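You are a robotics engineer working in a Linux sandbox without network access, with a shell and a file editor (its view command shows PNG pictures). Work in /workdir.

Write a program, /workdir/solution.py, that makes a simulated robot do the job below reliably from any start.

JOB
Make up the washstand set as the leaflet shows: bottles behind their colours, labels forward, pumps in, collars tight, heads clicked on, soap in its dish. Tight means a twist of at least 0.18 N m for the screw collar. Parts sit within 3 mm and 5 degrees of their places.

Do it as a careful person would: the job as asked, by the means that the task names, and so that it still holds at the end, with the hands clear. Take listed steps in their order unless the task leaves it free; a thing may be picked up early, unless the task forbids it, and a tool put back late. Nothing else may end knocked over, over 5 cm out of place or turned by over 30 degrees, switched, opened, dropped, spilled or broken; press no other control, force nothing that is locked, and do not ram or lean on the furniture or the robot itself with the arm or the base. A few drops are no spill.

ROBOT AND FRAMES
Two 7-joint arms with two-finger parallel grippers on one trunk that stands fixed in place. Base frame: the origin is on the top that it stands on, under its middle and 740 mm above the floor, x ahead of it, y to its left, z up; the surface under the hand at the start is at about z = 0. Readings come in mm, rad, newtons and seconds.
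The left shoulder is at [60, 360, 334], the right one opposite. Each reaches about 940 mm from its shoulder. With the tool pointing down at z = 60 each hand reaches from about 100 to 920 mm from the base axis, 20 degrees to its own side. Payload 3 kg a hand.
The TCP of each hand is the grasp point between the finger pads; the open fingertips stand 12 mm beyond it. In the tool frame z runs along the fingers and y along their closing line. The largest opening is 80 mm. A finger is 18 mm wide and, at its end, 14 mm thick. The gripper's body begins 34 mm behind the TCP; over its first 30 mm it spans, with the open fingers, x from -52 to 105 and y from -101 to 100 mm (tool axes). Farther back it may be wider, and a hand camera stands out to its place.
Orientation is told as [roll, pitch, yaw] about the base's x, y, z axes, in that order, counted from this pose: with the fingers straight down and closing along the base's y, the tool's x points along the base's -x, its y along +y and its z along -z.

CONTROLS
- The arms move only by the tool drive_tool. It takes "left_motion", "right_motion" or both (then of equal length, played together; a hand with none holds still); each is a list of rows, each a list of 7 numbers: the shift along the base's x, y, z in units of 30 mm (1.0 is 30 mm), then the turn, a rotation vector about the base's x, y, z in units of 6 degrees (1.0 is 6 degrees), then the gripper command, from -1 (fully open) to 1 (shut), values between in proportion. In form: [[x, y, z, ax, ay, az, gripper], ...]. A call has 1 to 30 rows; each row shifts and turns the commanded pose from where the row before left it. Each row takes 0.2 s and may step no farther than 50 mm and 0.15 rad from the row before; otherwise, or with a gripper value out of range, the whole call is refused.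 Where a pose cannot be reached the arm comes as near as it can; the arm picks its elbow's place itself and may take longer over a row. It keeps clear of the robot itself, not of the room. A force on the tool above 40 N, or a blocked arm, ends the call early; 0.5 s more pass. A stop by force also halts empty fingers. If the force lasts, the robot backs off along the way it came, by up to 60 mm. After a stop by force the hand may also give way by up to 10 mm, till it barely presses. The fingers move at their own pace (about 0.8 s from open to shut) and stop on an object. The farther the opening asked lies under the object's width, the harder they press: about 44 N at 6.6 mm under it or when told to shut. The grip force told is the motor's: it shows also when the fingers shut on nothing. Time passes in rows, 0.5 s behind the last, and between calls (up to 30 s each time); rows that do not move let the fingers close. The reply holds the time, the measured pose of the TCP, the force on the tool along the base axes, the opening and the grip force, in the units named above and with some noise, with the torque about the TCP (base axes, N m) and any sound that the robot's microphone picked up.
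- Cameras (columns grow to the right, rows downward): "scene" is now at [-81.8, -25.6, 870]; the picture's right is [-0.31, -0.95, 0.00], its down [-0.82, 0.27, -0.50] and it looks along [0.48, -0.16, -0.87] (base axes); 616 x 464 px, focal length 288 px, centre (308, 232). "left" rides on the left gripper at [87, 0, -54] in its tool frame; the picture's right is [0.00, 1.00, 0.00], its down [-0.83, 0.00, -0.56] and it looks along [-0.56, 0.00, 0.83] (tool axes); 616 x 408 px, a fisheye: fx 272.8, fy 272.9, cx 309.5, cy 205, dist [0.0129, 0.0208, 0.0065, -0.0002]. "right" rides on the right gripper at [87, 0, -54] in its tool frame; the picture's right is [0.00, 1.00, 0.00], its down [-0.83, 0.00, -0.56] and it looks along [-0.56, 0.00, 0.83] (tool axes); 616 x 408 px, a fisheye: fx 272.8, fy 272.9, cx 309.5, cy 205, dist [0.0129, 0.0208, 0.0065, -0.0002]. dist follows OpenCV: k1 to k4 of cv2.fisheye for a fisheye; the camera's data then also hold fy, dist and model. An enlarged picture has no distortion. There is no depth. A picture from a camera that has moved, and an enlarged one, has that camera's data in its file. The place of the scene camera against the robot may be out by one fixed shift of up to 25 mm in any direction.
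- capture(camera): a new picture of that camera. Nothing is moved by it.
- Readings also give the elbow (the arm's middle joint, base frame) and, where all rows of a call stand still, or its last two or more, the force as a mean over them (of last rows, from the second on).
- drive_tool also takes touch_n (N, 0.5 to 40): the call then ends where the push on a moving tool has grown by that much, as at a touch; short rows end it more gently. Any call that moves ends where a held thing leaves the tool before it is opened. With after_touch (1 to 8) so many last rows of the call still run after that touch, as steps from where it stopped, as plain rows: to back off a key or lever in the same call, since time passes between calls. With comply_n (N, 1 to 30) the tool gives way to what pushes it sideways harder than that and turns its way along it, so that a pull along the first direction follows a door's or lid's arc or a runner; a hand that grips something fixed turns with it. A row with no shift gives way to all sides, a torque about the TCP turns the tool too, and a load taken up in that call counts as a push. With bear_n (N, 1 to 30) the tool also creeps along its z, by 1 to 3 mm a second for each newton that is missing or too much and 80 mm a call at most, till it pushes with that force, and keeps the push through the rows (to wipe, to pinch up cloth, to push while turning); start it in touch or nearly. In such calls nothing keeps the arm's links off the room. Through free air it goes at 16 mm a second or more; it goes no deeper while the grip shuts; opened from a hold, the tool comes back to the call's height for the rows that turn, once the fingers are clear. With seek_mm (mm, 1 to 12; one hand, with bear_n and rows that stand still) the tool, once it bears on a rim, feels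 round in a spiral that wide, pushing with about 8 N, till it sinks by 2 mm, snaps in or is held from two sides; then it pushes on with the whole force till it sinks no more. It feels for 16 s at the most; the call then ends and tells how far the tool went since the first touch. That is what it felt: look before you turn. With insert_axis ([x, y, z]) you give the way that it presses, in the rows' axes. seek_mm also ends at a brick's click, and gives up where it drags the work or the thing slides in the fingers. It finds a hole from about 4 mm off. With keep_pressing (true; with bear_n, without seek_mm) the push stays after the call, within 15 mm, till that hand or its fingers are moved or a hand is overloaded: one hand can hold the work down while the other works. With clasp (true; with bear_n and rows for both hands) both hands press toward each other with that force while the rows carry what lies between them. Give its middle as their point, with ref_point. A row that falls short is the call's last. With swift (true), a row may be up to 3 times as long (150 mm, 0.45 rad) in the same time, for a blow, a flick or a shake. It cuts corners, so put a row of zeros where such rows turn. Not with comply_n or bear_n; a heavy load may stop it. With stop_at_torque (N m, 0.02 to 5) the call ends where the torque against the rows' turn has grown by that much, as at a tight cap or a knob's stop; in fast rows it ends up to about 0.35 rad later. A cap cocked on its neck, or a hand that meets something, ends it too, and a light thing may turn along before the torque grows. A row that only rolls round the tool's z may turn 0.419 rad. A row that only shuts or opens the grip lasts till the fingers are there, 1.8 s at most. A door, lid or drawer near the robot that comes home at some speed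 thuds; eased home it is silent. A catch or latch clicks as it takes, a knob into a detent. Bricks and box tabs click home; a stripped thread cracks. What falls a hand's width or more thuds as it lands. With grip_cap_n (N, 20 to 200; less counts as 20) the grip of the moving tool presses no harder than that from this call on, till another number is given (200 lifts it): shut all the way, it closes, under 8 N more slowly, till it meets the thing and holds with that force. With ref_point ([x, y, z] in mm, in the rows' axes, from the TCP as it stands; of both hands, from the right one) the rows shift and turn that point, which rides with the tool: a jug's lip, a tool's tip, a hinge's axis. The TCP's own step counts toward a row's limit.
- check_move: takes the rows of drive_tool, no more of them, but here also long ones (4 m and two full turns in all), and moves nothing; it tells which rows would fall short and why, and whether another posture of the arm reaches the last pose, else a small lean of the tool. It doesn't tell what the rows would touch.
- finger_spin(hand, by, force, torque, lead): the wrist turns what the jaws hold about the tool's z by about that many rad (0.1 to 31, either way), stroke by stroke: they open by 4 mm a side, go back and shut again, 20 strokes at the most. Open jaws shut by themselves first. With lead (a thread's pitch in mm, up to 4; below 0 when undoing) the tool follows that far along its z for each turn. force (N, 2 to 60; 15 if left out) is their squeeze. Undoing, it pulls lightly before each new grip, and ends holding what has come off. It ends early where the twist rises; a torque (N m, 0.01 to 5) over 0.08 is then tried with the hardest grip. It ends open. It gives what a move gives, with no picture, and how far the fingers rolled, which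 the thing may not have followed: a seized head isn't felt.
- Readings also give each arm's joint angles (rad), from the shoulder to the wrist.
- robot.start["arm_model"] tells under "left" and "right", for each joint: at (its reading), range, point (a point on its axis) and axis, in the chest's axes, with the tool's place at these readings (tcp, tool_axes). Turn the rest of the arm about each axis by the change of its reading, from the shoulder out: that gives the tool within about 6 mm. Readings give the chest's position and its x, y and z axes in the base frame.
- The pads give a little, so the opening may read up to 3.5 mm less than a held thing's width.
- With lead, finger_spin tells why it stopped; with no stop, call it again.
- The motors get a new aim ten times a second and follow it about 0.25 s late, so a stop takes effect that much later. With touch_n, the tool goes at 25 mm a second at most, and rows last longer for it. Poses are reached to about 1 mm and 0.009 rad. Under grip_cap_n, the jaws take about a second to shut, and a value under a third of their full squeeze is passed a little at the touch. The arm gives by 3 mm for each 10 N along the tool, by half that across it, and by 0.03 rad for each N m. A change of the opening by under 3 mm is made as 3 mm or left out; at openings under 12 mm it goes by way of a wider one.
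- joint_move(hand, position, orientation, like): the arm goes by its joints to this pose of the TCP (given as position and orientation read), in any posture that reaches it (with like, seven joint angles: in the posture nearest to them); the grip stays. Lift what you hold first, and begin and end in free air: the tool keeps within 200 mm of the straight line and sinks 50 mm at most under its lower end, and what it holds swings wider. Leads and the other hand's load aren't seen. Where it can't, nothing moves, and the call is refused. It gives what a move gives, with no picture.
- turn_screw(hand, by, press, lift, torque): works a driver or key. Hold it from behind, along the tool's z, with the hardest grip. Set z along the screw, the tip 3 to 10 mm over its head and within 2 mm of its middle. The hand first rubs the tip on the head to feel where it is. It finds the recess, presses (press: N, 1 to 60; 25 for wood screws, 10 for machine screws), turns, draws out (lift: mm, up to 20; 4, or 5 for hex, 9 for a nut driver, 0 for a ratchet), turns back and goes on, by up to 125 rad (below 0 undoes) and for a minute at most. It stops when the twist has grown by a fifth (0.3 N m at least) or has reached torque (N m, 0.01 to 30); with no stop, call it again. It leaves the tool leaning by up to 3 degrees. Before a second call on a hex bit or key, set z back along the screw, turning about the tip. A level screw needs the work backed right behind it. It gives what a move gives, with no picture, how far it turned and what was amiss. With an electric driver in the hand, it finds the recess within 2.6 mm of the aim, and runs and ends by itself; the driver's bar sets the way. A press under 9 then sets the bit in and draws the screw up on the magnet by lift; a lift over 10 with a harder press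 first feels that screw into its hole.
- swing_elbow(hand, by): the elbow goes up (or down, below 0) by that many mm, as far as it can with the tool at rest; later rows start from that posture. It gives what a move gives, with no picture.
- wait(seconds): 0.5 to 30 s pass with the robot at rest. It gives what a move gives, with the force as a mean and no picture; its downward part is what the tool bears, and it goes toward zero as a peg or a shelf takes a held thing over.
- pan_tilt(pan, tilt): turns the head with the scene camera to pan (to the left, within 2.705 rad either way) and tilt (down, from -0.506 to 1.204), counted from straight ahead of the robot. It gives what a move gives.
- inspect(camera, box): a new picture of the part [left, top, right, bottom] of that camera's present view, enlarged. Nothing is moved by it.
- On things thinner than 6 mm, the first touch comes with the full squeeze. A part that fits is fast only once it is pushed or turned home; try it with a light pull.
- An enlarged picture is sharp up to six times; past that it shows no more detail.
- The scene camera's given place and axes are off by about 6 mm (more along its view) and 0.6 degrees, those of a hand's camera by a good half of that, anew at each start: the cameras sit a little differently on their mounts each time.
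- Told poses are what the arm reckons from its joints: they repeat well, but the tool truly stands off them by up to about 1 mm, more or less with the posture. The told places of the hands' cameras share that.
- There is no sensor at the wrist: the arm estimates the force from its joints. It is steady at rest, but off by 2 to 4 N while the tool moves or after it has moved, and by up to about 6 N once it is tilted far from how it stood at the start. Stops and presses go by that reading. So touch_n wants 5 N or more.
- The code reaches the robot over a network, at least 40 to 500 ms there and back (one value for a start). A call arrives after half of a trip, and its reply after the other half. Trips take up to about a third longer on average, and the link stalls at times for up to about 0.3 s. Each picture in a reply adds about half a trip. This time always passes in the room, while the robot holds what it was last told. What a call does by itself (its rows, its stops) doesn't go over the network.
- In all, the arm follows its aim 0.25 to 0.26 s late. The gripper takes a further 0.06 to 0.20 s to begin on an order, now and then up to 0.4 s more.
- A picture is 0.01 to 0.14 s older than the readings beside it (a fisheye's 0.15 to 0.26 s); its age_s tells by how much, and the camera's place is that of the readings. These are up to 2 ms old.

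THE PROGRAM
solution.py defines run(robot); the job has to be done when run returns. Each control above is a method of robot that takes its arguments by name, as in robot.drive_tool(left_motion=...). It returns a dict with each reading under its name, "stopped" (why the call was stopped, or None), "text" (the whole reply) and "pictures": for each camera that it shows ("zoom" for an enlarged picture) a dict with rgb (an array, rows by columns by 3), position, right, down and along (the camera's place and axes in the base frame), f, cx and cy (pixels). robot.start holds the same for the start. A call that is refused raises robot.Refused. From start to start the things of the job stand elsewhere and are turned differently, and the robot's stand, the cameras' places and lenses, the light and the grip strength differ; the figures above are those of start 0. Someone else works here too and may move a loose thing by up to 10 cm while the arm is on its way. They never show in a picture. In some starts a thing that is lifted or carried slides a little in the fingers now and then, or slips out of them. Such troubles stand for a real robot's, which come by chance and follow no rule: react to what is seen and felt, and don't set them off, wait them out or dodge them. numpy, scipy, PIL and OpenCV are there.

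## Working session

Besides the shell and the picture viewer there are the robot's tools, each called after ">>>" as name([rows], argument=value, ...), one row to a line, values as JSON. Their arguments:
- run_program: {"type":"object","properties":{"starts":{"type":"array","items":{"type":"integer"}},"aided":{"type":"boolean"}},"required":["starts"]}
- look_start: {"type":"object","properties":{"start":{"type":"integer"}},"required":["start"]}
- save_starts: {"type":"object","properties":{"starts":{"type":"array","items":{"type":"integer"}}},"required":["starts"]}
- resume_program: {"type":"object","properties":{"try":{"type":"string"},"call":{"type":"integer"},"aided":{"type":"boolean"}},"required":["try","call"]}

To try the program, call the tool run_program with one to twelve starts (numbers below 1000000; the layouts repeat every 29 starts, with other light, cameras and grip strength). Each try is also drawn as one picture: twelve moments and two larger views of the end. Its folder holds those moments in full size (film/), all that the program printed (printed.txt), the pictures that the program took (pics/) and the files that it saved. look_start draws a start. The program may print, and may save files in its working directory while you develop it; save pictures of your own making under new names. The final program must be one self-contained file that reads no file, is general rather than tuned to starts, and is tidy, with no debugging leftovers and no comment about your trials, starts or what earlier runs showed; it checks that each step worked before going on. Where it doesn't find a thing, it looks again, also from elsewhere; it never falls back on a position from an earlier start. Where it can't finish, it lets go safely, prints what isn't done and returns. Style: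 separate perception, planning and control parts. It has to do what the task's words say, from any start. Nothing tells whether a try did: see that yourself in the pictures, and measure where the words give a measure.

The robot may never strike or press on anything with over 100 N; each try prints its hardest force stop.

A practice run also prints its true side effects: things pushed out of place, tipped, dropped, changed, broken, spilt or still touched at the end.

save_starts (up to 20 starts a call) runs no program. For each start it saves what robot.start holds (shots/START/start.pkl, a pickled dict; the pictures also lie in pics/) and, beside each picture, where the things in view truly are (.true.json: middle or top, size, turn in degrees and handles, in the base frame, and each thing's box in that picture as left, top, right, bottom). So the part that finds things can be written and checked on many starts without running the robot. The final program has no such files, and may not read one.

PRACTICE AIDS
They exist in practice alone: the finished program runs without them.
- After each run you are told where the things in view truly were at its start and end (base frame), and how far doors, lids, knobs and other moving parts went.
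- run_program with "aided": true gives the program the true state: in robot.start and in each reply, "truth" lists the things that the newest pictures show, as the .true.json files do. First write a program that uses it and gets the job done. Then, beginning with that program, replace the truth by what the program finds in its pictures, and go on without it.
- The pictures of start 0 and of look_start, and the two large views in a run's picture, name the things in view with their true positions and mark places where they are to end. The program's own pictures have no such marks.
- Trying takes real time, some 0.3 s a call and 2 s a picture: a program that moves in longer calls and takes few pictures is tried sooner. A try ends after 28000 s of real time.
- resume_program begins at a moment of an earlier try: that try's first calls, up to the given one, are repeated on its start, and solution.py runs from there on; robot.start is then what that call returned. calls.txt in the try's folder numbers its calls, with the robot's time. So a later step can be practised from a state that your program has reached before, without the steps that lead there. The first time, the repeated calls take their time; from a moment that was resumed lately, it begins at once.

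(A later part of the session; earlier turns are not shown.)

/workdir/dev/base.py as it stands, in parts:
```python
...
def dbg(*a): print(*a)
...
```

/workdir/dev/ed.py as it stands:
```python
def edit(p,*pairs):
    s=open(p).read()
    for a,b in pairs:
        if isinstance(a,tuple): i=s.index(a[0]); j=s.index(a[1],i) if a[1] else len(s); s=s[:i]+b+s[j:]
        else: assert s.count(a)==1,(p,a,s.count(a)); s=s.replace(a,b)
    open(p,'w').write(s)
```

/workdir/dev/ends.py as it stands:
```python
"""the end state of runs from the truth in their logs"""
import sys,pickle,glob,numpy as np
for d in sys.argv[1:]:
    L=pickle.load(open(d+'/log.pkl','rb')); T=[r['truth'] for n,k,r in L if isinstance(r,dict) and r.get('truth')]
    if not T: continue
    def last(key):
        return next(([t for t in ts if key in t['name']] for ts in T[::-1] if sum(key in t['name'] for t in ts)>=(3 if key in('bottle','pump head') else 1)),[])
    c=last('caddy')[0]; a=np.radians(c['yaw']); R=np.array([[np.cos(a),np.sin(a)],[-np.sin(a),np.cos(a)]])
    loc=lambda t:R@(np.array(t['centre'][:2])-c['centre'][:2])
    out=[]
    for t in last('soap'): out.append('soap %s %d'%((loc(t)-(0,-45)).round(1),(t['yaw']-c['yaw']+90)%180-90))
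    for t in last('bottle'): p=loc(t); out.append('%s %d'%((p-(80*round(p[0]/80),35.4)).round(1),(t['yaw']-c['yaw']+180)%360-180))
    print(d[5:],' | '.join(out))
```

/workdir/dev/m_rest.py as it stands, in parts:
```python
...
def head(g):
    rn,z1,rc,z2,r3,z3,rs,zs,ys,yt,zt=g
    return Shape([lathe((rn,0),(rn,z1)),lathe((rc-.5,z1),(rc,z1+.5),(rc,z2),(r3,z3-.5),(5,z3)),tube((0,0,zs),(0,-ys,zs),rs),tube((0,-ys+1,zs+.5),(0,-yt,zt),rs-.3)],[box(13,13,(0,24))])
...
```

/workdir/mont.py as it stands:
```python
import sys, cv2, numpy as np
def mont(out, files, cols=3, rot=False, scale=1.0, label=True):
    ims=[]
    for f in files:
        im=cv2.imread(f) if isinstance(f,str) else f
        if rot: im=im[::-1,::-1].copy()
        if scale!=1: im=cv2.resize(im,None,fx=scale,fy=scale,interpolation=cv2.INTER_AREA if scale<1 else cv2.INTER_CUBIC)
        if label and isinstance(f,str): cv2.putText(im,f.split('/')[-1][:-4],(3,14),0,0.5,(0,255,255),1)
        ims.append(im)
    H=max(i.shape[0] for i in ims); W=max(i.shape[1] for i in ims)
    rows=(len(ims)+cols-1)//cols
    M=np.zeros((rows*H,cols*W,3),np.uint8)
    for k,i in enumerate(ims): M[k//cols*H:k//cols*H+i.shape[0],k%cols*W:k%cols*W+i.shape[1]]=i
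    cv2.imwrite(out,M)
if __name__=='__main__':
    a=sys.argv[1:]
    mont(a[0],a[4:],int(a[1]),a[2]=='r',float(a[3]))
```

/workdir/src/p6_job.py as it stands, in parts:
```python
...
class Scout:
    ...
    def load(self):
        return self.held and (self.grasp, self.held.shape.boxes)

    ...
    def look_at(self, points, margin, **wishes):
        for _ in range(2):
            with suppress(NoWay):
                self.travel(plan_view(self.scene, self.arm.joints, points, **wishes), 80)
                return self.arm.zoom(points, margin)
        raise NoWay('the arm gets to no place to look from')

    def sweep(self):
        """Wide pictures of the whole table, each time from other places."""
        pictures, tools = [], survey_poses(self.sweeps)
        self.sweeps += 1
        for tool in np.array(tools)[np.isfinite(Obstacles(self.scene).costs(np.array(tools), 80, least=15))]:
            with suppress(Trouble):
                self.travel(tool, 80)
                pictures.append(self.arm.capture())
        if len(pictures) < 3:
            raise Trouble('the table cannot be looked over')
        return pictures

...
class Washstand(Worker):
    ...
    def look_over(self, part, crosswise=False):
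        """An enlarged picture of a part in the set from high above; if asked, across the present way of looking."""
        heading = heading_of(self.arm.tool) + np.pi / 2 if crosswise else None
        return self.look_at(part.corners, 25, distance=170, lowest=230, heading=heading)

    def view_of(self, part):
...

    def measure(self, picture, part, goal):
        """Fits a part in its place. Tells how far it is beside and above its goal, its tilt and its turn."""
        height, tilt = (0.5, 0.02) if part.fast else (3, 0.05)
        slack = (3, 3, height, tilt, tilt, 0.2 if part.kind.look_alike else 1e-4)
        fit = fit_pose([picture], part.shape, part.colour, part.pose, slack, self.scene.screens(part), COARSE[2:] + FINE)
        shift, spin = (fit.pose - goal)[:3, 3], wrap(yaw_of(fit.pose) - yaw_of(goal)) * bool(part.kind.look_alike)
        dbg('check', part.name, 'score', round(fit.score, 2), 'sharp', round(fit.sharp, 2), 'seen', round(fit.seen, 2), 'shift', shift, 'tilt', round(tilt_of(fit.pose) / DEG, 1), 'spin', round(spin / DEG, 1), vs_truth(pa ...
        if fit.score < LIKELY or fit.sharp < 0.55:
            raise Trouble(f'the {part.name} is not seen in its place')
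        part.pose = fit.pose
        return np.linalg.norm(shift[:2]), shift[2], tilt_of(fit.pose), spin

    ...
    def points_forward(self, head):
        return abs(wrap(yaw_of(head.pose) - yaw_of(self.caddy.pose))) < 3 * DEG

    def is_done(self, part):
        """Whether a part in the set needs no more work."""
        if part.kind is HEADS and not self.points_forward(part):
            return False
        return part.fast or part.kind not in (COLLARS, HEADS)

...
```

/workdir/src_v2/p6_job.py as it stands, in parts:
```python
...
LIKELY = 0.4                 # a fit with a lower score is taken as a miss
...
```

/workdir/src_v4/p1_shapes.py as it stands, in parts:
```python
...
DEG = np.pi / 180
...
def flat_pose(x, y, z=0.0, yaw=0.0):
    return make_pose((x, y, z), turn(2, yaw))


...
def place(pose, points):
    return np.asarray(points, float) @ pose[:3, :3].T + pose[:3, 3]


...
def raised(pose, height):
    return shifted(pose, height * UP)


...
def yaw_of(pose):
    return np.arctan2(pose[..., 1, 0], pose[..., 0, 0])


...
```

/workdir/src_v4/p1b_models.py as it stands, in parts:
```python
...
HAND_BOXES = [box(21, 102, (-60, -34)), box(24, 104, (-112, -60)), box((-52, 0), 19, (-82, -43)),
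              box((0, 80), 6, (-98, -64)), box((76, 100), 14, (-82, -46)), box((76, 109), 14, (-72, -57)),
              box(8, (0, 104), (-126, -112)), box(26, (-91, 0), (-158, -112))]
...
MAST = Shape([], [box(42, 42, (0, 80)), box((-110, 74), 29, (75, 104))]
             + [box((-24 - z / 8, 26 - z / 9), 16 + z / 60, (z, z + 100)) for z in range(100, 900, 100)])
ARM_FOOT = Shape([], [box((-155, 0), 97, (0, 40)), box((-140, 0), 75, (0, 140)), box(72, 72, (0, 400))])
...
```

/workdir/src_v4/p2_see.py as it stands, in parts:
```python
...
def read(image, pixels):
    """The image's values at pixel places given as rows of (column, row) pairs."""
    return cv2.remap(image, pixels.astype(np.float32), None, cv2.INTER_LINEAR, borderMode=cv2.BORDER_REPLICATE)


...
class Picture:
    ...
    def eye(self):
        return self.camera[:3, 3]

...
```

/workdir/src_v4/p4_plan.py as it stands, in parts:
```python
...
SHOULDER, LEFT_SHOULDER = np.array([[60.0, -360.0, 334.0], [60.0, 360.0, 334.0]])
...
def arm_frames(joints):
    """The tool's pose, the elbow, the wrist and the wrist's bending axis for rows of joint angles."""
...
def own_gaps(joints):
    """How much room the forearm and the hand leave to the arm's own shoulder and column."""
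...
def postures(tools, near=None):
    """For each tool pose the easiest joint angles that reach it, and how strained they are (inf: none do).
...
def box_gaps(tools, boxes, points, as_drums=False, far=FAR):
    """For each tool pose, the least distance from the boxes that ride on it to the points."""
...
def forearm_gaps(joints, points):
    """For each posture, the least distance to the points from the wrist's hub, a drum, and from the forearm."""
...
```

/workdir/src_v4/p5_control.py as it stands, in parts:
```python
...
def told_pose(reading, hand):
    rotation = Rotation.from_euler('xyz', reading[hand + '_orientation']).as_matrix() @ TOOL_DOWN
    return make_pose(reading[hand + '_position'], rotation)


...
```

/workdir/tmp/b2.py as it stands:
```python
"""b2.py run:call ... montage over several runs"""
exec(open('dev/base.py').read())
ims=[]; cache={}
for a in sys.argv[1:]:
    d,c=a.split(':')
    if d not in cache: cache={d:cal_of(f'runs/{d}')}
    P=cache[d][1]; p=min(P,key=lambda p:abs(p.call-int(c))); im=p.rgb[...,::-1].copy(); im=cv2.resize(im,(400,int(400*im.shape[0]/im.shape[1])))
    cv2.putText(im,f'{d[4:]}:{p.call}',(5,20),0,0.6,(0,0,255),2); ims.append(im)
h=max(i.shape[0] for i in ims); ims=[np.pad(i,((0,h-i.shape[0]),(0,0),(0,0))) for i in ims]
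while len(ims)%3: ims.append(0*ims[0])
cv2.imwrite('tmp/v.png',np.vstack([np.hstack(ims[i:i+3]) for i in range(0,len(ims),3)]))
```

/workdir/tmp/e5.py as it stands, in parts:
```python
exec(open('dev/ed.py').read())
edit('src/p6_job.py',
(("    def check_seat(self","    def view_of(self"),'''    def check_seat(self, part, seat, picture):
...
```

```bash
cd /workdir; grep "drive_tool\|joint_move" runs/034_start95/dbg.txt | grep -v snap | cut -c1-260 | head; grep -n "TROUBLE" -B3 runs/034_start95/dbg.txt | grep -v scene: | cut -c1-170; for s in 96 87; do echo == $s; grep "check head\|TROUBLE\|PUSH SNAP\|held head" runs/034_start$s/dbg.txt | sed 's/  */ /g' | cut -c1-170; done; python3 dev/ends.py runs/034_*
```

```text
[97] drive_tool: right hand out of reach, approached as far as the arm can: row 9 (row 9: the arm would meet the robot's body; short by 5.0 mm and 0.0 rad)
[129] drive_tool: right hand out of reach, approached as far as the arm can: row 10 (row 10: the arm would meet the robot's body; short by 5.0 mm and 0.0 rad)
31-[82] == green bottle cost 12.2 lean 10 t 135.8  
32-[94] take green bottle score 0.94 sharp 0.91 seen 1.0 moved 3.5 |err [ 1.5  0.7 -0.7] yaw 0.6 tilt 0.2/0
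33-[97] drive_tool: right hand out of reach, approached as far as the arm can: row 9 (row 9: the arm would meet the robot's body; short by 5.0 mm and 0.0 rad)
34:[97] TROUBLE the hand did not get down to the green bottle
--
39-[121] == green bottle cost 11.3 lean 10 t 199.9  
40-[127] take green bottle score 0.92 sharp 0.97 seen 1.0 moved 4.6 |err [ 0.5 -0.8 -0.1] yaw -0.1 tilt 0.1/0
41-[129] drive_tool: right hand out of reach, approached as far as the arm can: row 10 (row 10: the arm would meet the robot's body; short by 5.0 mm and 0.0 rad)
42:[129] TROUBLE the hand did not get down to the green bottle
== 96
[622] held head score 0.83 sharp 0.97 seen 0.71 slip [-0.05 0.19 0.34] 1.0 |err [-0.1 1.6 -0.1] yaw 0.1 tilt 1.1/0
[631] PUSH SNAP cmd [ -0.3 -0. -14. ] moved [ 0.3 0.4 -8.3] F [2.4, -3.1, 14.8] head z 159.0 tilt 1 lean 1
[636] check head score 0.93 sharp 0.99 seen 1.0 shift [0.28 0.01 0.18] tilt 0.8 spin 0.6 |err [-0.7 1. 0.3] yaw 0.6 tilt 0.8/1
[651] held head score 0.94 sharp 1.0 seen 0.72 slip [0.31 0.53 0.26] 0.3 |err [-0.4 1.5 0.2] yaw 0.2 tilt 0.3/0
[666] PUSH SNAP cmd [ -3.1 -1.9 -24. ] moved [ 0.2 0.3 -10. ] F [3.6, -1.3, 33.3] head z 159.0 tilt 0 lean 0
[670] check head score 0.89 sharp 0.97 seen 1.0 shift [-1.22 0.17 -0.1 ] tilt 0.4 spin -0.3 |err [-1.1 1. -0.2] yaw -0.4 tilt 0.4/1
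[685] held head score 0.93 sharp 1.0 seen 0.72 slip [0.56 0.26 0.89] 0.5 |err [-0.2 1.3 -0.2] yaw -0.1 tilt 0.3/0
[695] PUSH SNAP cmd [ -1.5 -1. -16. ] moved [ 0. -0.1 -7.9] F [2.1, 0.4, 18.0] head z 159.0 tilt 1 lean 1
[700] check head score 0.92 sharp 0.98 seen 1.0 shift [-0.57 -0.31 -0.07] tilt 0.2 spin 0.2 |err [-0.9 0.7 -0.1] yaw 0.2 tilt 0.2/0
[733] check head score 0.84 sharp 0.96 seen 1.0 shift [ 0.89 -1.36 -0.43] tilt 1.4 spin -0.0 |err [ 0.2 -0.2 -0. ] yaw -0.4 tilt 1.4/0
[735] check head score 0.7 sharp 0.68 seen 1.0 shift [-0.37 2.55 0.06] tilt 0.7 spin -2.9 |err [-1.9 3.2 0. ] yaw -3.3 tilt 0.7/0
[737] check head score 0.65 sharp 0.61 seen 1.0 shift [-2.2 -3.27 0.13] tilt 0.7 spin 9.2 |err [-2.9 1.3 0.2] yaw 5.9 tilt 0.7/0
[737] TROUBLE a spout does not point to the front
[765] check head score 0.81 sharp 0.97 seen 1.0 shift [ 5.38 0.8 -0.32] tilt 1.1 spin -4.2 |err [ 0. 0.7 -0. ] yaw -0.2 tilt 1.1/0
[766] check head score 0.81 sharp 0.96 seen 1.0 shift [ 5.38 0.79 -0.21] tilt 1.0 spin -4.1 |err [ 0. 0.7 -0. ] yaw -0.1 tilt 1.0/0
[766] TROUBLE the spout does not point to the front
[798] check head score 0.91 sharp 0.99 seen 1.0 shift [-2.19 0.55 0.41] tilt 0.1 spin -2.1 |err [-0.8 1.3 0.2] yaw -0.1 tilt 0.1/0
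[799] check head score 0.9 sharp 0.99 seen 1.0 shift [-2.29 0.51 0.24] tilt 0.1 spin -2.2 |err [-0.9 1.3 0.3] yaw -0.2 tilt 0.1/0
[802] check head score 0.73 sharp 0.96 seen 1.0 shift [-1.06 1.61 0.15] tilt 0.6 spin -0.1 |err [-0.7 1.2 -0.1] yaw -0.5 tilt 0.6/0
[804] check head score 0.71 sharp 0.73 seen 1.0 shift [ 0.79 -1.43 -0.08] tilt 0.2 spin 0.9 |err [ 0.1 -0. 0.1] yaw 0.7 tilt 0.2/0
[806] check head score 0.78 sharp 0.93 seen 1.0 shift [ 0.09 0.34 -0.05] tilt 0.1 spin -0.2 |err [-0.9 1. -0.1] yaw -0.0 tilt 0.1/0
== 87
[513] held head score 0.98 sharp 1.0 seen 0.72 slip [ 0.97 1.5 -0.03] 0.9 |err [0. 1.4 0.6] yaw 0.4 tilt 1.0/0
[523] PUSH SNAP cmd [ -1. -0.5 -14. ] moved [ 0.1 0.1 -7.6] F [-1.6, -0.1, 16.0] head z 160.0 tilt 1 lean 10
[528] check head score 0.88 sharp 0.97 seen 1.0 shift [-0.78 -0.81 0.39] tilt 0.5 spin -0.4 |err [-0.7 0.8 0.3] yaw -0.2 tilt 0.5/1
[540] held head score 0.96 sharp 1.0 seen 0.62 slip [ 0.11 1.29 -0.28] 0.7 |err [-0.5 0.7 0.4] yaw 0.9 tilt 0.2/0
[552] PUSH SNAP cmd [ -2.3 -0. -20. ] moved [ 0.7 0. -6.2] F [-2.8, -2.7, 32.0] head z 160.0 tilt 1 lean 0
[557] check head score 0.89 sharp 0.95 seen 1.0 shift [-0.38 0.12 0.2 ] tilt 0.2 spin -0.7 |err [-0.4 1. 0.2] yaw 0.5 tilt 0.2/0
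[569] held head score 0.91 sharp 0.99 seen 0.79 slip [-0.39 -1.54 0.92] 2.8 |err [ 0.4 -0.4 1.2] yaw -1.5 tilt 1.5/0
[571] held head score 0.94 sharp 1.0 seen 0.79 slip [-0.67 -0.69 0.23] 1.0 |err [-0.5 -1.1 1.3] yaw -2.7 tilt 0.3/2
[585] PUSH SNAP cmd [ -1.8 -0. -16. ] moved [ 0.3 0.1 -7.3] F [-1.5, -2.8, 19.4] head z 159.0 tilt 1 lean 11
[590] check head score 0.9 sharp 0.94 seen 1.0 shift [0.21 0.67 0.05] tilt 0.3 spin 2.0 |err [-0.1 1.6 0.1] yaw -0.9 tilt 0.3/1
[620] check head score 0.74 sharp 0.97 seen 1.0 shift [0.08 0.14 0.04] tilt 0.6 spin 0.3 |err [-0.6 1. 0.3] yaw 0.1 tilt 0.6/0
[622] check head score 0.72 sharp 0.93 seen 1.0 shift [-0.11 -0.07 0.03] tilt 0.3 spin -0.3 |err [-0.6 0.9 0.2] yaw 0.1 tilt 0.3/0
[624] check head score 0.82 sharp 0.96 seen 1.0 shift [-0.29 -0.65 0.08] tilt 1.1 spin 0.7 |err [-0.1 0.9 -0. ] yaw -0.2 tilt 1.1/1
034_start87 soap [0.4 1. ] 0 | [-0.8 -1.4] 0 | [-0.5 -0.6] 0 | [0.5 0.9] -1
034_start88 soap [0.1 1.2] 0 | [ 0.2 -0.4] 0 | [-0.2 -0.5] 0 | [-0.6 -0.7] 0
034_start89 soap [ 0.9 -0.2] 1 | [-0.8 -1.7] 1 | [-0.6 -1.3] 0 | [-0.3  1.1] 1
034_start90 soap [0.  1.3] 0 | [ 0.4 -1. ] 0 | [0.2 0. ] -1 | [0.3 0.1] -1
034_start91 soap [0.5 1. ] 0 | [-0.2 -1.2] -1 | [-0.2 -1.4] 0 | [-1.2  0.4] 0
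034_start92 soap [1.1 1. ] 0 | [ 0.3 -1. ] 0 | [ 0.7 -0.4] -1 | [ 0.5 -0.6] 0
034_start93 soap [0.  0.9] 0 | [ 0.5 -1.2] -1 | [0.4 0.7] 0 | [0.6 0.2] 0
034_start94 soap [1.  0.4] 1 | [-1.1 -0.7] 0 | [-0.3 -0.7] 0 | [-0.2 -0.1] 0
034_start95 soap [1.5 0.5] 0 | [ 0.2 -1.4] -1 | [ 0.1 -0.7] -1 | [ 0.  -0.1] 0
034_start96 soap [0.7 1.9] 0 | [ 0.8 -0. ] 0 | [0.7 0.7] 0 | [-0.1 -0.8] 0
```

```bash
cd /workdir; python3 tmp/b2.py 034_start96:735 034_start96:737 034_start96:804 034_start96:670 034_start87:590 034_start87:624; grep -h "check head" runs/03*/dbg.txt | sed 's/.*score \([0-9.]*\) sharp \([0-9.]*\).* yaw \([-0-9.]*\) tilt.*/\1 \2 \3/' | awk '{e=$3<0?-$3:$3; k=($2<0.8)?"<.8":($2<0.9)?"<.9":($2<0.95)?"<.95":">=.95"; n[k]++; s[k]+=e*e; if(e>m[k])m[k]=e} END{for(k in n)print k,n[k],sqrt(s[k]/n[k]),m[k]}'
```

```text
<.9 5 63.6493 115.1
>=.95 161 0.430008 1.2
<.95 52 0.501728 1.2
<.8 13 36.8206 94.4
```

View /workdir/tmp/v.png

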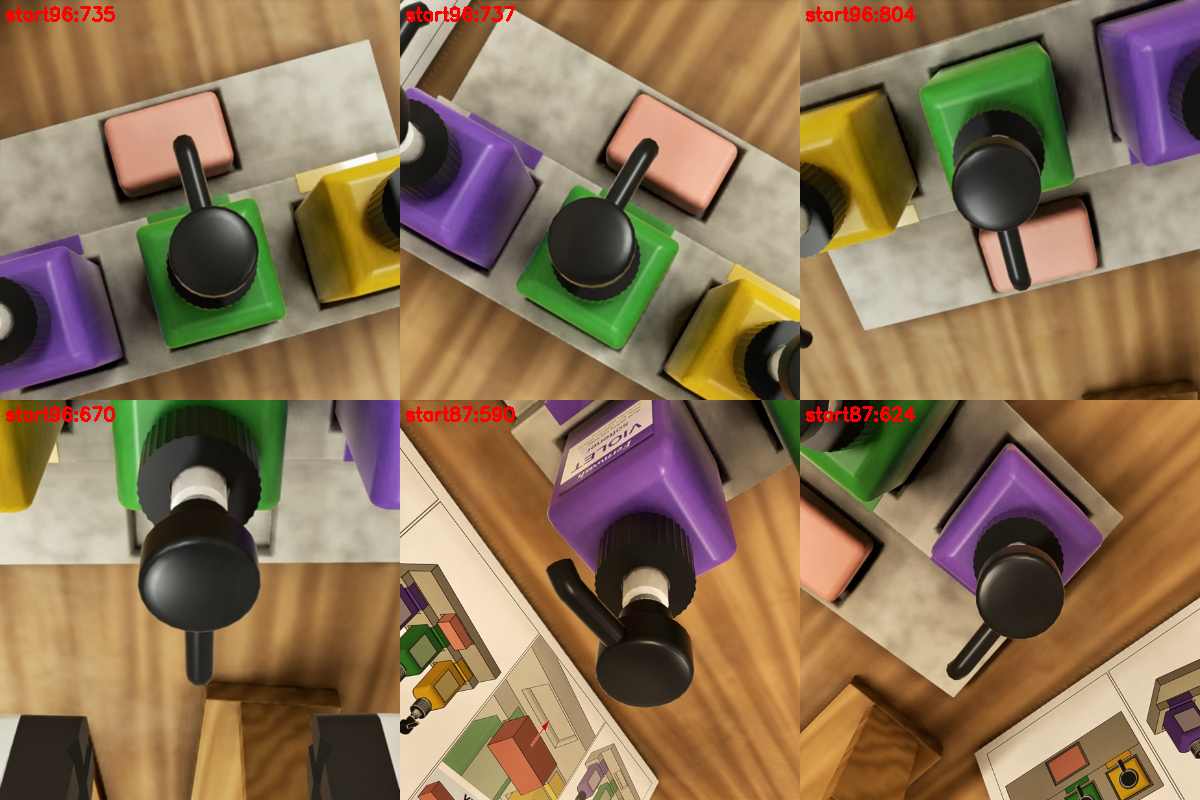

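```bash
cd /workdir; python3 - <<'EOF'
exec(open('dev/ed.py').read())
edit('src/p6_job.py',
("        return self.look_at(part.corners, 25, distance=170, lowest=230, heading=heading)\n","        return self.look_at(part.corners, 25, distance=170, lowest=200, heading=heading, leans=(-15, -5))\n"),
('"""An enlarged picture of a part in the set from high above; if asked, across the present way of looking."""','"""An enlarged, slanting picture of a part in the set; if asked, across the present way of looking."""'),
("    def measure(self, picture, part, goal):","    def measure(self, picture, part, goal, sharp=0.55):"),
("        if fit.score < LIKELY or fit.sharp < 0.55:\n","        if fit.score < LIKELY or fit.sharp < sharp:\n"),
("""            with suppress(Trouble):
                self.measure(self.look_over(head), head, head.pose)
                if self.is_done(head):
                    continue
            self.measure(self.look_over(head, crosswise=True), head, head.pose)
""","""            for crosswise in (False, True):
                with suppress(Trouble):
                    self.measure(self.look_over(head, crosswise), head, head.pose, sharp=0.88)
                    if self.is_done(head):
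                        break
"""),
("yaw_of(self.caddy.pose))) < 3 * DEG","yaw_of(self.caddy.pose))) < 2.6 * DEG"))
EOF
cat > tmp/f4.py <<'EOF'
exec(open('dev/base.py').read())
import re
for d in sorted(glob.glob('runs/0[23]*')):
    if not os.path.exists(d+'/dbg.txt'): continue
    t=open(d+'/dbg.txt').read(); cs=re.findall(r'\[(\d+)\] drive_tool: right hand out of reach.*?\(row \d+: (.*?); short by ([\d.]+)',t)
    if not cs or int(d[5:8])<24: continue
    L=pickle.load(open(d+'/log.pkl','rb'))
    for c,why,s in cs:
        r=L[int(c)][2]; q=np.array([r['right_joint angles']]); T,e,w,ax=arm_frames(q); sk=lambda S,p:place(p,S.skin)
        mast=sk(MAST,np.eye(4)); foot=sk(ARM_FOOT,flat_pose(*SHOULDER[:2]))
        print(d[5:],c,why[:32],s,r['right_position'],np.degrees(r['right_orientation']).round(),q[0],'own',own_gaps(q).round(),'mast',box_gaps(T,HAND_BOXES,mast).round(),forearm_gaps(q,mast).round(),'foot',box_gaps(T,HAND_BOXES,foot,far=99).round(),'ideal',postures(T)[1].round(1))
EOF
python3 tmp/f4.py
```

```text
027_start13 64 joint 5, 6 at its end (1 is at t 6.0 [198.4, -373.8, 113.6] [ -0. -20. 150.] [ 0.28  0.16 -0.62  2.8  -2.85 -0.57 -0.1 ] own [10.] mast [60.] [60.] foot [37] ideal [inf]
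028_start3 207 the arm would meet the robot's b 8.0 [284.0, -374.2, 266.3] [  0.   0. 135.] [-0.78 -1.4   0.75  3.03  0.74  1.48 -3.06] own [25.] mast [60.] [60.] foot [87] ideal [17.2]
028_start3 248 the arm would meet the robot's b 19.0 [294.6, -376.3, 254.6] [ -0.   0. 135.] [-0.78 -1.32  0.78  3.03  0.77  1.4  -3.06] own [35.] mast [60.] [60.] foot [97] ideal [14.9]
028_start8 89 the arm would meet the robot's b 5.0 [189.3, -132.7, 94.9] [ -0. -10.  74.] [-1.06 -0.07  1.77  2.86 -2.18 -0.2   1.64] own [-3.] mast [60.] [60.] foot [70] ideal [7.1]
029_start37 89 the arm would meet the robot's b 5.0 [188.8, -132.7, 99.1] [  0. -10.  73.] [-1.05 -0.06  1.79  2.83 -2.33 -0.21  1.81] own [16.] mast [60.] [60.] foot [71] ideal [7.3]
032_start64 127 the arm would meet the robot's b 5.0 [182.1, 195.8, 68.7] [  0. -24. -89.] [ 1.28  0.67  0.11  1.77 -0.17  1.13 -3.25] own [373.] mast [60.] [60.] foot [99] ideal [0.2]
032_start66 96 the arm would meet the robot's b 4.0 [188.9, -133.0, 99.9] [ -0. -10.  74.] [-0.79 -0.1   1.51  2.87 -2.15 -0.23  1.61] own [-0.] mast [60.] [60.] foot [70] ideal [7.3]
032_start73 1429 joint 5, 6 at its end (1 is at t 16.0 [221.0, -766.3, 228.7] [-15.  -9. -16.] [-0.17  0.2  -1.1   2.19 -2.87 -0.57  2.  ] own [171.] mast [60.] [60.] foot [99] ideal [0.]
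034_start95 97 the arm would meet the robot's b 5.0 [190.3, -133.1, 100.6] [  0. -10.  73.] [-0.81 -0.09  1.51  2.86 -2.17 -0.23  1.62] own [2.] mast [60.] [60.] foot [70] ideal [7.3]
034_start95 129 the arm would meet the robot's b 5.0 [190.4, -134.4, 95.6] [   0.   10. -107.] [-1.04 -0.08  1.75  2.85 -2.2  -0.21 -1.47] own [0.] mast [60.] [60.] foot [99] ideal [6.3]
```

```bash
cd /workdir; grep "== green" runs/034_start95/dbg.txt runs/032_start66/dbg.txt; cat > tmp/f5.py <<'EOF'
exec(open('dev/base.py').read())
L=pickle.load(open('runs/034_start95/log.pkl','rb'))
for c in (96,128):
    r=L[c][2]; T=told_pose(r,'right'); print(c,r['right_joint angles'],own_gaps(np.array([r['right_joint angles']])))
    q=None
    for dz in (-55,-40,-20,0):
        q,s=postures(raised(T,dz)[None],q); print(dz,q[0],s,own_gaps(q))
EOF
python3 tmp/f5.py
```

```text
runs/034_start95/dbg.txt:[82] == green bottle cost 12.2 lean 10 t 135.8  
runs/034_start95/dbg.txt:[121] == green bottle cost 11.3 lean 10 t 199.9  
runs/034_start95/dbg.txt:[157] == green bottle cost 22.2 lean 30 t 256.2 DETOUR 
runs/034_start95/dbg.txt:[175] == green bottle cost 6.7 lean 0 t 291.5  
runs/032_start66/dbg.txt:[82] == green bottle cost 12.4 lean 10 t 132.6  
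runs/032_start66/dbg.txt:[120] == green bottle cost 12.2 lean 10 t 183.2  
96 [-0.309, -0.265, 1.042, 2.831, -2.276, -0.429, 1.799] [11.07]
-55 [ 0.53  0.03  0.11  2.92 -1.97 -0.11  1.34] [3.87] [36.93]
-40 [-0.85 -0.08  1.55  2.86 -2.19 -0.23  1.65] [7.53] [3.71]
-20 [-0.48 -0.21  1.19  2.86 -2.16 -0.35  1.65] [7.58] [7.]
0 [-0.41 -0.34  1.11  2.86 -2.14 -0.48  1.65] [8.37] [8.94]
128 [-0.218, -0.225, 0.986, 2.806, -2.398, -0.405, -1.18] [13.49]
-55 [ 0.7   0.01 -0.07  2.97 -1.78 -0.11 -2.  ] [4.62] [15.69]
-40 [ 2.06  0.06 -1.29  2.8  -2.45 -0.22 -1.17] [7.23] [21.24]
-20 [-0.16 -0.06  1.01  2.76 -2.68 -0.29 -0.85] [10.33] [14.69]
0 [-0.12 -0.19  0.91  2.79 -2.5  -0.38 -1.06] [8.76] [17.35]
```

```bash
cd /workdir; cat dev/build.py; python3 dev/build.py final; cat > dev/lint.py <<'EOF'
import ast,re,collections
s=open('solution.py').read(); t=ast.parse(s)
for i,l in enumerate(s.split('\n'),1):
    if len(l)>120: print('long',i,len(l),l.strip()[:150])
    if re.search(r'dbg|truth|start \d|trial|TODO|debug',l): print('left',i,l.strip()[:100])
used=collections.Counter(n.id for n in ast.walk(t) if isinstance(n,ast.Name) and isinstance(n.ctx,ast.Load))+collections.Counter(n.attr for n in ast.walk(t) if isinstance(n,ast.Attribute) and isinstance(n.ctx,ast.Load))
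for n in ast.walk(t):
    if isinstance(n,(ast.FunctionDef,ast.ClassDef)) and not used[n.name] and not n.name.startswith('__'): print('unused def',n.name)
    if isinstance(n,(ast.Import,ast.ImportFrom)):
        for a in n.names:
            if not used[(a.asname or a.name)]: print('unused import',a.name)
    if isinstance(n,ast.Attribute) and isinstance(n.ctx,ast.Store) and not used[n.attr]: print('unused attr',n.attr)
    if isinstance(n,ast.FunctionDef):
        loads={m.id for m in ast.walk(n) if isinstance(m,ast.Name) and isinstance(m.ctx,ast.Load)}
        for m in ast.walk(n):
            if isinstance(m,ast.Name) and isinstance(m.ctx,ast.Store) and m.id not in loads and m.id!='_': print('unused local',n.name,m.id)
        for a in n.args.args:
            if a.arg not in loads and a.arg!='self': print('unused arg',n.name,a.arg)
for n in t.body:
    for m in ast.walk(n) if isinstance(n,ast.Assign) else ():
        if isinstance(m,ast.Name) and isinstance(m.ctx,ast.Store) and not used[m.id]: print('unused global',m.id)
EOF
python3 dev/lint.py; sed -n 1,45p solution.py
```

```text
"""build.py [final | extra files...]: joins the parts into solution.py"""
import sys,glob,re
parts=sorted(glob.glob('src/p*.py'),key=lambda f:f.split('/')[1].split('_')[0])
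text=''.join(open(f).read() for f in parts)
if sys.argv[1:]==['final']:
    text=''.join(l for l in text.splitlines(True) if not l.lstrip().startswith("dbg"))
else:
    text+=''.join('\n\n'+open(f).read() for f in sys.argv[1:])+open('dev/rec.py').read()
compile(text,'solution.py','exec'); open('solution.py','w').write(text); print(len(text.splitlines()),'lines')
2556 lines
long 246 125 pieces=[lathe((12.15, 0), (12.15, 2.6)), lathe((7, 2.6), (7, 14.5), (6, 15.5)), lathe((4, 15.5), (4, 32.6), (3.1, 33.9)),
long 252 121 pieces=[lathe((7.9, 0), (7.9, 11.8)), lathe((12.35, 11.8), (12.85, 12.3), (12.85, 22), (12.35, 22.7), (6, HEAD_TOP)),
long 318 121 downs=[-UP, UP, (0, -0.47, -0.88), (0.96, -0.28, 0), (-0.96, -0.28, 0), (0.88, -0.28, -0.37), (-0.88, -0.28, -0.37)],
long 781 123 mark = place(caddy.pose, sheet((x - 18, MARK_Y - 2, BLOCK_TOP), np.array((36, 0, 0)), np.array((0, 4, 0)), (4, 4)))
long 1187 121 rotation, pads = tool_rotation(np.arctan2(-across[0], across[1]) + side, lean * DEG), place(part.pose, point)
long 1316 124 middle = next(filter(is_free, routes_over(out[-1], home[-1])), None) or search_route(is_free, out[-1], home[-1])
long 2258 123 return Seat(stack[1], (HEAD_HOME - NECK_TOP) * UP, caddy, 28, 10, np.vstack([stem, ring(13, 5, 4)]), stack[:3], [])
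long 2365 121 fit = fit_pose([picture], part.shape, part.colour, part.pose, slack, self.scene.screens(part), COARSE[2:] + FINE)
unused def run
"""Makes up the washstand set with the right arm and its hand camera.

The file has five parts: geometry and shapes, perception, planning, control and the job.
Lengths are in mm and angles in rad; a pose is a 4 x 4 matrix in the base frame.
"""
import copy
import itertools
from contextlib import suppress
from dataclasses import dataclass, field

import cv2
import numpy as np
from scipy.spatial import cKDTree
from scipy.spatial.transform import Rotation

# ======================================================================================
# Geometry and shapes
# ======================================================================================

DEG = np.pi / 180
UP = np.array([0.0, 0.0, 1.0])
TOOL_DOWN = np.diag([-1.0, 1.0, -1.0])
CORNERS = np.array(list(itertools.product((0, 1), repeat=3)))


class Trouble(Exception):
    """A step did not go as planned."""


class NoWay(Trouble):
    """The arm cannot get to a pose, but has touched nothing."""


class Gone(Trouble):
    """The fingers have found a part missing from the set."""


def turn(axis, angle):
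    """Rotation matrices about a coordinate axis (0, 1 or 2), one for each angle."""
    angle = np.asarray(angle, float)
    i, j = (axis + 1) % 3, (axis + 2) % 3
    matrix = np.zeros(angle.shape + (3, 3))
    matrix[..., axis, axis] = 1
    matrix[..., i, i] = matrix[..., j, j] = np.cos(angle)
    matrix[..., j, i] = np.sin(angle)
```

```bash
cd /workdir; cat src/p3_find.py | grep -v "^ *dbg"
```

```text
CELL = 4.0
TABLE = np.stack(np.meshgrid(np.arange(-120, 880, CELL), np.arange(-840, 300, CELL), indexing='ij'), -1)
ON_TABLE = (30, 30, 0.01, 1e-4, 1e-4, 0.3)       # the slack of a thing that stands on the table


def table_points(height):
    return np.dstack([TABLE, np.full(TABLE.shape[:2], height)]).reshape(-1, 3)


def patch(x, y):
    """Points all over a rectangle, given by its spans."""
    (left, near), (right, far) = box(x, y, 0)[:, :2]
    return sheet((left, near), np.array((right - left, 0)), np.array((0, far - near)), (2, 2))


def wood_tints(pictures):
    """The usual tints of the table, from the stretch before the arm where most of it is bare."""
    points = table_points(0)[::7]
    points = points[(abs(points[:, 0] - 330) < 230) & (abs(points[:, 1] + 280) < 330)]
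    return np.median(np.vstack([read(tints(picture.rgb), picture.project(points[picture.shows(points)])[None])[0]
                                for picture in pictures if picture.shows(points).any()]), 0)


def plan_views(pictures, colours, height, blockers=()):
    """Maps of the table: how like each colour a place at this height looks in the pictures that show it."""
    points = table_points(height)
    sums, weights = np.zeros((len(colours),) + TABLE.shape[:2]), 1e-9
    for picture in pictures:
        sights = points - picture.eye
        weight = picture.shows(points, blockers) * (sights[:, 2] / (sights ** 2).sum(1)) ** 2 * 1e5
        weight, pixels = weight.reshape(TABLE.shape[:2]), picture.project(points).reshape(TABLE.shape)
        sums += [weight * read(picture.map(colour), pixels) for colour in colours]
        weights += weight
    return (sums / weights).astype(np.float32)


def match_pattern(terms, angles):
    """The flat pose at which a pattern suits best, and how well. Its terms are (map, points, weight)."""
    half = int(max(np.linalg.norm(points, axis=1).max() for _, points, _ in terms) / CELL) + 1
    best = (-np.inf, None)
    for angle in angles:
        score = 0
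        for chart, points, weight in terms:
            cells = np.round(points @ turn(2, angle)[:2, :2].T / CELL).astype(int) + half
            kernel = np.zeros((2 * half + 1,) * 2, np.float32)
            np.add.at(kernel, tuple(cells.T), weight / len(points))
            score = score + cv2.filter2D(chart, -1, kernel, borderType=cv2.BORDER_CONSTANT)
        if score.max() > best[0]:
            best = (score.max(), flat_pose(*TABLE.reshape(-1, 2)[score.argmax()], 0, angle))
    return best


def find_leaflet(pictures, blockers):
    """The leaflet, by its pale foot edge with wood before it and on both sides."""
    pale, wood = plan_views(pictures, ('pale', 'wood'), 0, blockers)
    sides = np.vstack([patch((-250, -216), (-20, 12)), patch((216, 250), (-20, 12))])
    score, pose = match_pattern([(pale - wood, patch(208, (2, 22)), 1), (wood - pale, patch(208, (-22, -2)), 1),
                                 (wood - pale, sides, 0.6)], np.arange(-180, 30, 3) * DEG)
    pose = pose @ flat_pose(0, 96.5)
    return score / 2.6, fit_pose(pictures, LEAFLET, 'pale', pose, ON_TABLE, blockers, COARSE).pose


def find_caddy(pictures, blockers):
    """The caddy, as a pale slab on the wood with a row of coloured marks across its middle."""
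    pale, *marks = plan_views(pictures, ('pale',) + BOTTLE_COLOURS, 30, blockers)
    around = np.vstack([patch(140, (80, 92)), patch(140, (-92, -80)), patch((128, 140), 80), patch((-140, -128), 80)])
    row = np.vstack([patch((x - 20, x + 20), 4) for x in POCKET_X])
    score, pose = match_pattern([(pale, patch(120, 70), 1), (pale, around, -1), (sum(marks), row, 1)],
                                np.arange(0, 180, 4) * DEG)
    fits = [fit_pose(pictures, CADDY, 'pale', pose @ flat_pose(0, 0, 0, way), ON_TABLE, blockers, COARSE + FINE[:2])
            for way in (0, np.pi)]
    return score / 2, max(fits, key=lambda fit: fit.sharp).pose


def find_stand(pictures, blockers):
    """The pumps' stand, by the row of pale pump tops on its wooden beam."""
    pale, wood = plan_views(pictures, ('pale', 'wood'), STAND_TOP + 4, blockers)
    tops = np.vstack([patch((x - 8, x + 8), 8) for x in STAND_HOLES])
    between = np.vstack([patch((x - 8, x + 8), 14) for x in (-86, -30, 30, 86)])
    score, pose = match_pattern([(pale, tops, 1), (wood - pale, between, 0.5)], np.arange(0, 180, 4) * DEG)
    return score / 1.5, pose


def on_caddy(points, things):
    caddy = next(thing for thing in things if thing.shape is CADDY)
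    return (abs(place(inverse(caddy.pose), points)[..., :2]) < CADDY.bounds[1, :2]).all(-1)


def level_at(point, caddy):
    """About how high the surface is that a part at this point of the table rests on."""
    x, y, _ = place(inverse(caddy.pose), point)
    if not on_caddy(point, [caddy]):
        return 0.0
    in_pocket = max(abs(x - np.array(POCKET_X)).min(), abs(y - POCKET_Y)) < 16
    return BLOCK_TOP if y > MARK_Y and not in_pocket else (POCKET_FLOOR + LEDGE_TOP) / 2


def find_spots(pictures, colour, height, radius, things):
    """Places where something of this colour and size may lie outside the known things, the likeliest first.

    It lies on the table or, unless it is as pale as that, on the caddy.
    """
    def blurred(chart, reach):
        return cv2.GaussianBlur(chart, (0, 0), reach / CELL)
    screens = [thing.screen for thing in things if thing.shape is not CADDY or colour == 'pale']
    own, wood = plan_views(pictures, (colour, 'wood'), height, screens)
    ground = np.maximum(wood, on_caddy(table_points(0), things).reshape(wood.shape), dtype=np.float32)
    peaks = (blurred(own, 0.55 * radius) - blurred(own, 2 * radius)) * ramp(blurred(ground, 3 * radius), 0.1, 0.6)
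    highest = cv2.dilate(peaks, np.ones((2 * int(radius / CELL) + 1,) * 2))
    cells = np.flatnonzero((peaks == highest) & (peaks > 0.07))
    cells = cells[np.argsort(-peaks.flat[cells])]
    return table_points(height)[cells]


def find_bare_table(pictures, things):
    """Places amid the things where nothing but the table's wood is seen for some way around."""
    wood = plan_views(pictures, ('wood',), 0, [thing.screen for thing in things])[0]
    amid = np.zeros(wood.shape, np.uint8)
    cells = np.array([(thing.pose[:2, 3] - TABLE[0, 0]) / CELL for thing in things], np.int32)
    cv2.fillConvexPoly(amid, cv2.convexHull(cells[:, ::-1].copy()), 1)
    bare = cv2.erode(cv2.blur(wood, (5, 5)), np.ones((17, 17))) * amid
    return TABLE[::4, ::4][bare[::4, ::4] > 0.5]


def is_there(pictures, part):
    """Whether wide pictures show a part's colour at its place, or don't show that place at all."""
    bulk = place(part.pose, part.shape.bulk)[None]
    readings = [max(picture.likeness(shade, bulk)[0] for shade in SHADES.get(part.colour, [part.colour]))
                for picture in pictures if picture.shows(bulk)[0]]
    return not readings or np.mean(readings) > 0.4


def mark_colours(pictures, caddy):
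    """The colour of the mark before each pocket."""
    def likeness(colour, x):
        mark = place(caddy.pose, sheet((x - 18, MARK_Y - 2, BLOCK_TOP), np.array((36, 0, 0)), np.array((0, 4, 0)), (4, 4)))
        return sum(picture.likeness(colour, mark).mean() for picture in pictures if picture.shows(mark).all())
    return max(itertools.permutations(BOTTLE_COLOURS), key=lambda order: sum(map(likeness, order, POCKET_X)))


def side_patch(bottle, side, heights=(42, 60)):
    """Points on a side of a bottle, counted from its front on round, and the way that this side faces."""
    pose = bottle.pose @ flat_pose(0, 0, 0, side * np.pi / 2)
    points = sheet((-15, -26, heights[0]), np.array((30, 0, 0)), np.ptp(heights) * UP, (4, 4))
    return place(pose, points), -pose[:3, 1]


def label_signs(pictures, bottle, blockers):
    """For each side of a bottle, how much it looks labelled (nan: not seen)."""
    signs = np.full(4, np.nan)
    for side in range(4):
        (label, normal), (plain, _), readings = side_patch(bottle, side), side_patch(bottle, side, (80, 84)), []
        for picture in pictures:
            facing, shown = unit(picture.eye - label.mean(0)) @ normal, picture.shows(label, blockers)
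            body = picture.likeness(bottle.colour, plain).mean()
            if facing > 0.2 and shown.mean() > 0.5 and body > 0.6:
                readings.append((body - picture.likeness(bottle.colour, label[shown]).mean(), facing))
        if readings:
            values, weights = zip(*readings)
            signs[side] = np.average(values, weights=weights)
    return signs


def label_side(signs):
    """The side that bears the label, or None while that is open."""
    labelled, plain = np.flatnonzero(signs > 0.55), np.flatnonzero(signs < 0.25)
    if len(labelled) == 1:
        return labelled[0]
    return 6 - plain.sum() if len(plain) == 3 else None


def resting_slack(kind, pose, height=1.0, tilt=0.01):
    """How far a part that rests on something may be from where it is thought to be."""
    if abs(pose[2, 2]) < 0.9999:
        return 20, 20, height, tilt, tilt, 0.4
    return 20, 20, height, 0.003, 0.003, 0.3 if kind.look_alike else 1e-4


def brightness(picture, points):
    return read(picture.map('rgb'), picture.project(points)[None])[0].mean(1) + 6


def shows_bore(picture, kind, pose):
    """Whether the dark opening in a part's foot is seen, as it would be if the part lay upside down at this pose."""
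    inside, rim = (brightness(picture, place(pose, ring(kind.bore + step, 0))) for step in (-1.8, 1.3))
    return np.median(rim / inside) > 1.7


def shows_stem(picture, pump):
    """Whether the tip of a pump's stem is seen, bright against the black collar under it."""
    tip, collar = (brightness(picture, place(pump.pose, ring(*circle))) for circle in ((2, 33.9), (12, 5.4)))
    return np.median(tip) > 4.5 * np.percentile(collar, 30)


def identify(pictures, kinds, colour, spot, level, blockers):
    """The kind and the fit that best explain what is seen at a spot, resting about at a level.

    The usual ways to rest are preferred. From above, only its bore tells that a part is upside down.
    """
    def guesses(kind, down):
        rest, sight = kind.shape.resting(down), spot - first.eye
        for angle in np.arange(0, (kind.look_alike or 1) if abs(down[2]) == 1 else 360, 15) * DEG:
            pose = flat_pose(0, 0, level + 4 * (kind is HEADS and down[2] == -1), angle) @ rest
            bulk = place(pose, kind.shape.bulk)
            pose = shifted(pose, spot + sight * (bulk[2] - spot[2]) / sight[2] - bulk)
            yield slid_onto(first, kind.shape, colour, pose, 9 + kind.shape.radius / 2)

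    first, best = pictures[0], (-np.inf, None, Fit(None))
    for choice, count in ((np.s_[:1], 4), (np.s_[1:2], 4), (np.s_[2:], 8)):
        for kind in kinds:
            tries = sorted((guess for down in kind.downs[choice] for guess in guesses(kind, down)),
                           key=lambda guess: -guess[0])
            for _, pose in tries[:count]:
                slack = resting_slack(kind, pose, 0.3 if kind is BOTTLES and not level else 3, 0.1)
                fit = fit_pose(pictures, kind.shape, colour, pose, slack, blockers, COARSE[2:] + FINE)
                merit = fit.score - 0.06 * bool(choice.start)
                if pose[2, 2] < -0.9:
                    merit += 0.25 if fit.sharp > 0.7 and shows_bore(first, kind, fit.pose) else -0.25
                best = max(best, (merit, kind, fit), key=lambda entry: entry[0])
        if best[0] > 0.75 and best[2].sharp > 0.85 and (choice.start or not best[1].bore):
            break
    return best[1:]


def fit_resting(picture, part, blockers):
    """Fits a loose part anew. If it doesn't suit as it was thought to rest, it may be propped up on something."""
    fits = []
    for slack in (resting_slack(part.kind, part.pose), (20, 20, 4, 0.15, 0.15, 0.3)):
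        fits.append(fit_pose([picture], part.shape, part.colour, part.pose, slack, blockers, COARSE[1:] + FINE))
        if fits[0].sharp > 0.75:
            break
    return fits[-1] if fits[-1].sharp > max(0.85, fits[0].sharp + 0.15) else fits[0]


def lean_of(picture, bottle, blockers):
    """How a bottle has moved if it has been tipped and stays wedged in its pocket, or None while it stands upright."""
    foot, fits = place(bottle.pose, 17 * UP), []
    for way in (np.zeros(3), *ring(13 * DEG, 0, 8)):
        pose = make_pose(foot + 20 * np.linalg.norm(way) * UP, from_rotation_vector(way)) @ shifted(bottle.pose, -foot)
        fits.append(fit_pose([picture], BOTTLE_BODY, bottle.colour, pose, (2, 2, 1.5, 0.05, 0.05, 0.03), blockers,
                             COARSE[2:] + FINE, pivot=17 * UP))
    best = max(fits, key=lambda fit: fit.score)
    return best.pose @ inverse(bottle.pose) if best.certain and tilt_of(best.pose) > 6 * DEG else None


def fit_held(picture, part, grasp, blockers):
    """Fits a part in the fingers, which may have slid or swivelled between the pads since the grasp."""
    tool, pads = picture.hand[0], PAD_DEPTH * UP
    across = tool[:3, 1]
    level = unit(np.cross(across, UP))
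    axes = np.stack([level, across, np.cross(level, across)], 1)
    slack = (0.8, 0.6, 2, 1.5 * DEG, 3 * DEG, (8 if part.kind is HEADS else 1.5) * DEG)
    best = (-np.inf, None)
    for slide, swivel in itertools.product((0, 4, 8, 13, 20), (0, -4, 4, -9, 9, -15, 15, -24, 24)):
        pose = raised(tool @ make_pose(pads, turn(1, swivel * DEG)) @ make_pose(-pads) @ inverse(grasp), -slide)
        fit = fit_pose([picture], part.shape, part.colour, pose, slack, blockers, COARSE[3:] + FINE, axes,
                       place(inverse(pose) @ tool, pads))
        merit = fit.sharp + 0.3 * fit.score - 0.005 * (slide + abs(swivel))
        best = max(best, (merit, fit), key=lambda pair: pair[0])
        if best[0] > 1.12:
            break
    return best[1]


class Scene:
    """What is known to be on the table."""

    def __init__(self):
        self.things = [Thing('mast', MAST, np.eye(4))]
        self.foot = self.add('arm foot', ARM_FOOT, flat_pose(*SHOULDER[:2]))
        self.add('arm foot', ARM_FOOT, flat_pose(*LEFT_SHOULDER[:2]))
        self.stand = None
        self.bare = None         # places on the table where a part can be put down
        self.barred = []         # tool poses that have let the arm down

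    def add(self, *arguments):
        self.things.append(Thing(*arguments))
        return self.things[-1]

    def others(self, *left_out):
        return [thing for thing in self.things if thing not in left_out]

    def screens(self, *left_out):
        return [thing.screen for thing in self.others(*left_out)]

    def fixed(self):
        return [thing for thing in self.things if thing.seated or not thing.kind]

    def missing(self, kind, colour):
        """So many parts of a kind and colour are yet to be found."""
        return kind.number - sum(thing.kind is kind and thing.colour == colour for thing in self.things)

    def add_part(self, kind, colour, pose):
        return self.add(f'{colour} bottle' if kind is BOTTLES else kind.name, kind.shape, pose, colour, kind)

    def holes(self):
        """The poses of pumps in the stand."""
        return [self.stand.pose @ flat_pose(x, 0, STAND_TOP) for x in STAND_HOLES]

    def part_at(self, point, *left_out):
        """The part that stands or lies at a point of the table, if there is one."""
        for part in self.others(*left_out):
            if part.kind and np.linalg.norm((place(part.pose, part.shape.skin) - point)[:, :2], axis=1).min() < 9:
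                return part
        return None

    def loose(self, kind, colour=None):
        return [thing for thing in self.things
                if thing.kind is kind and not thing.seated and colour in (None, thing.colour)]
```

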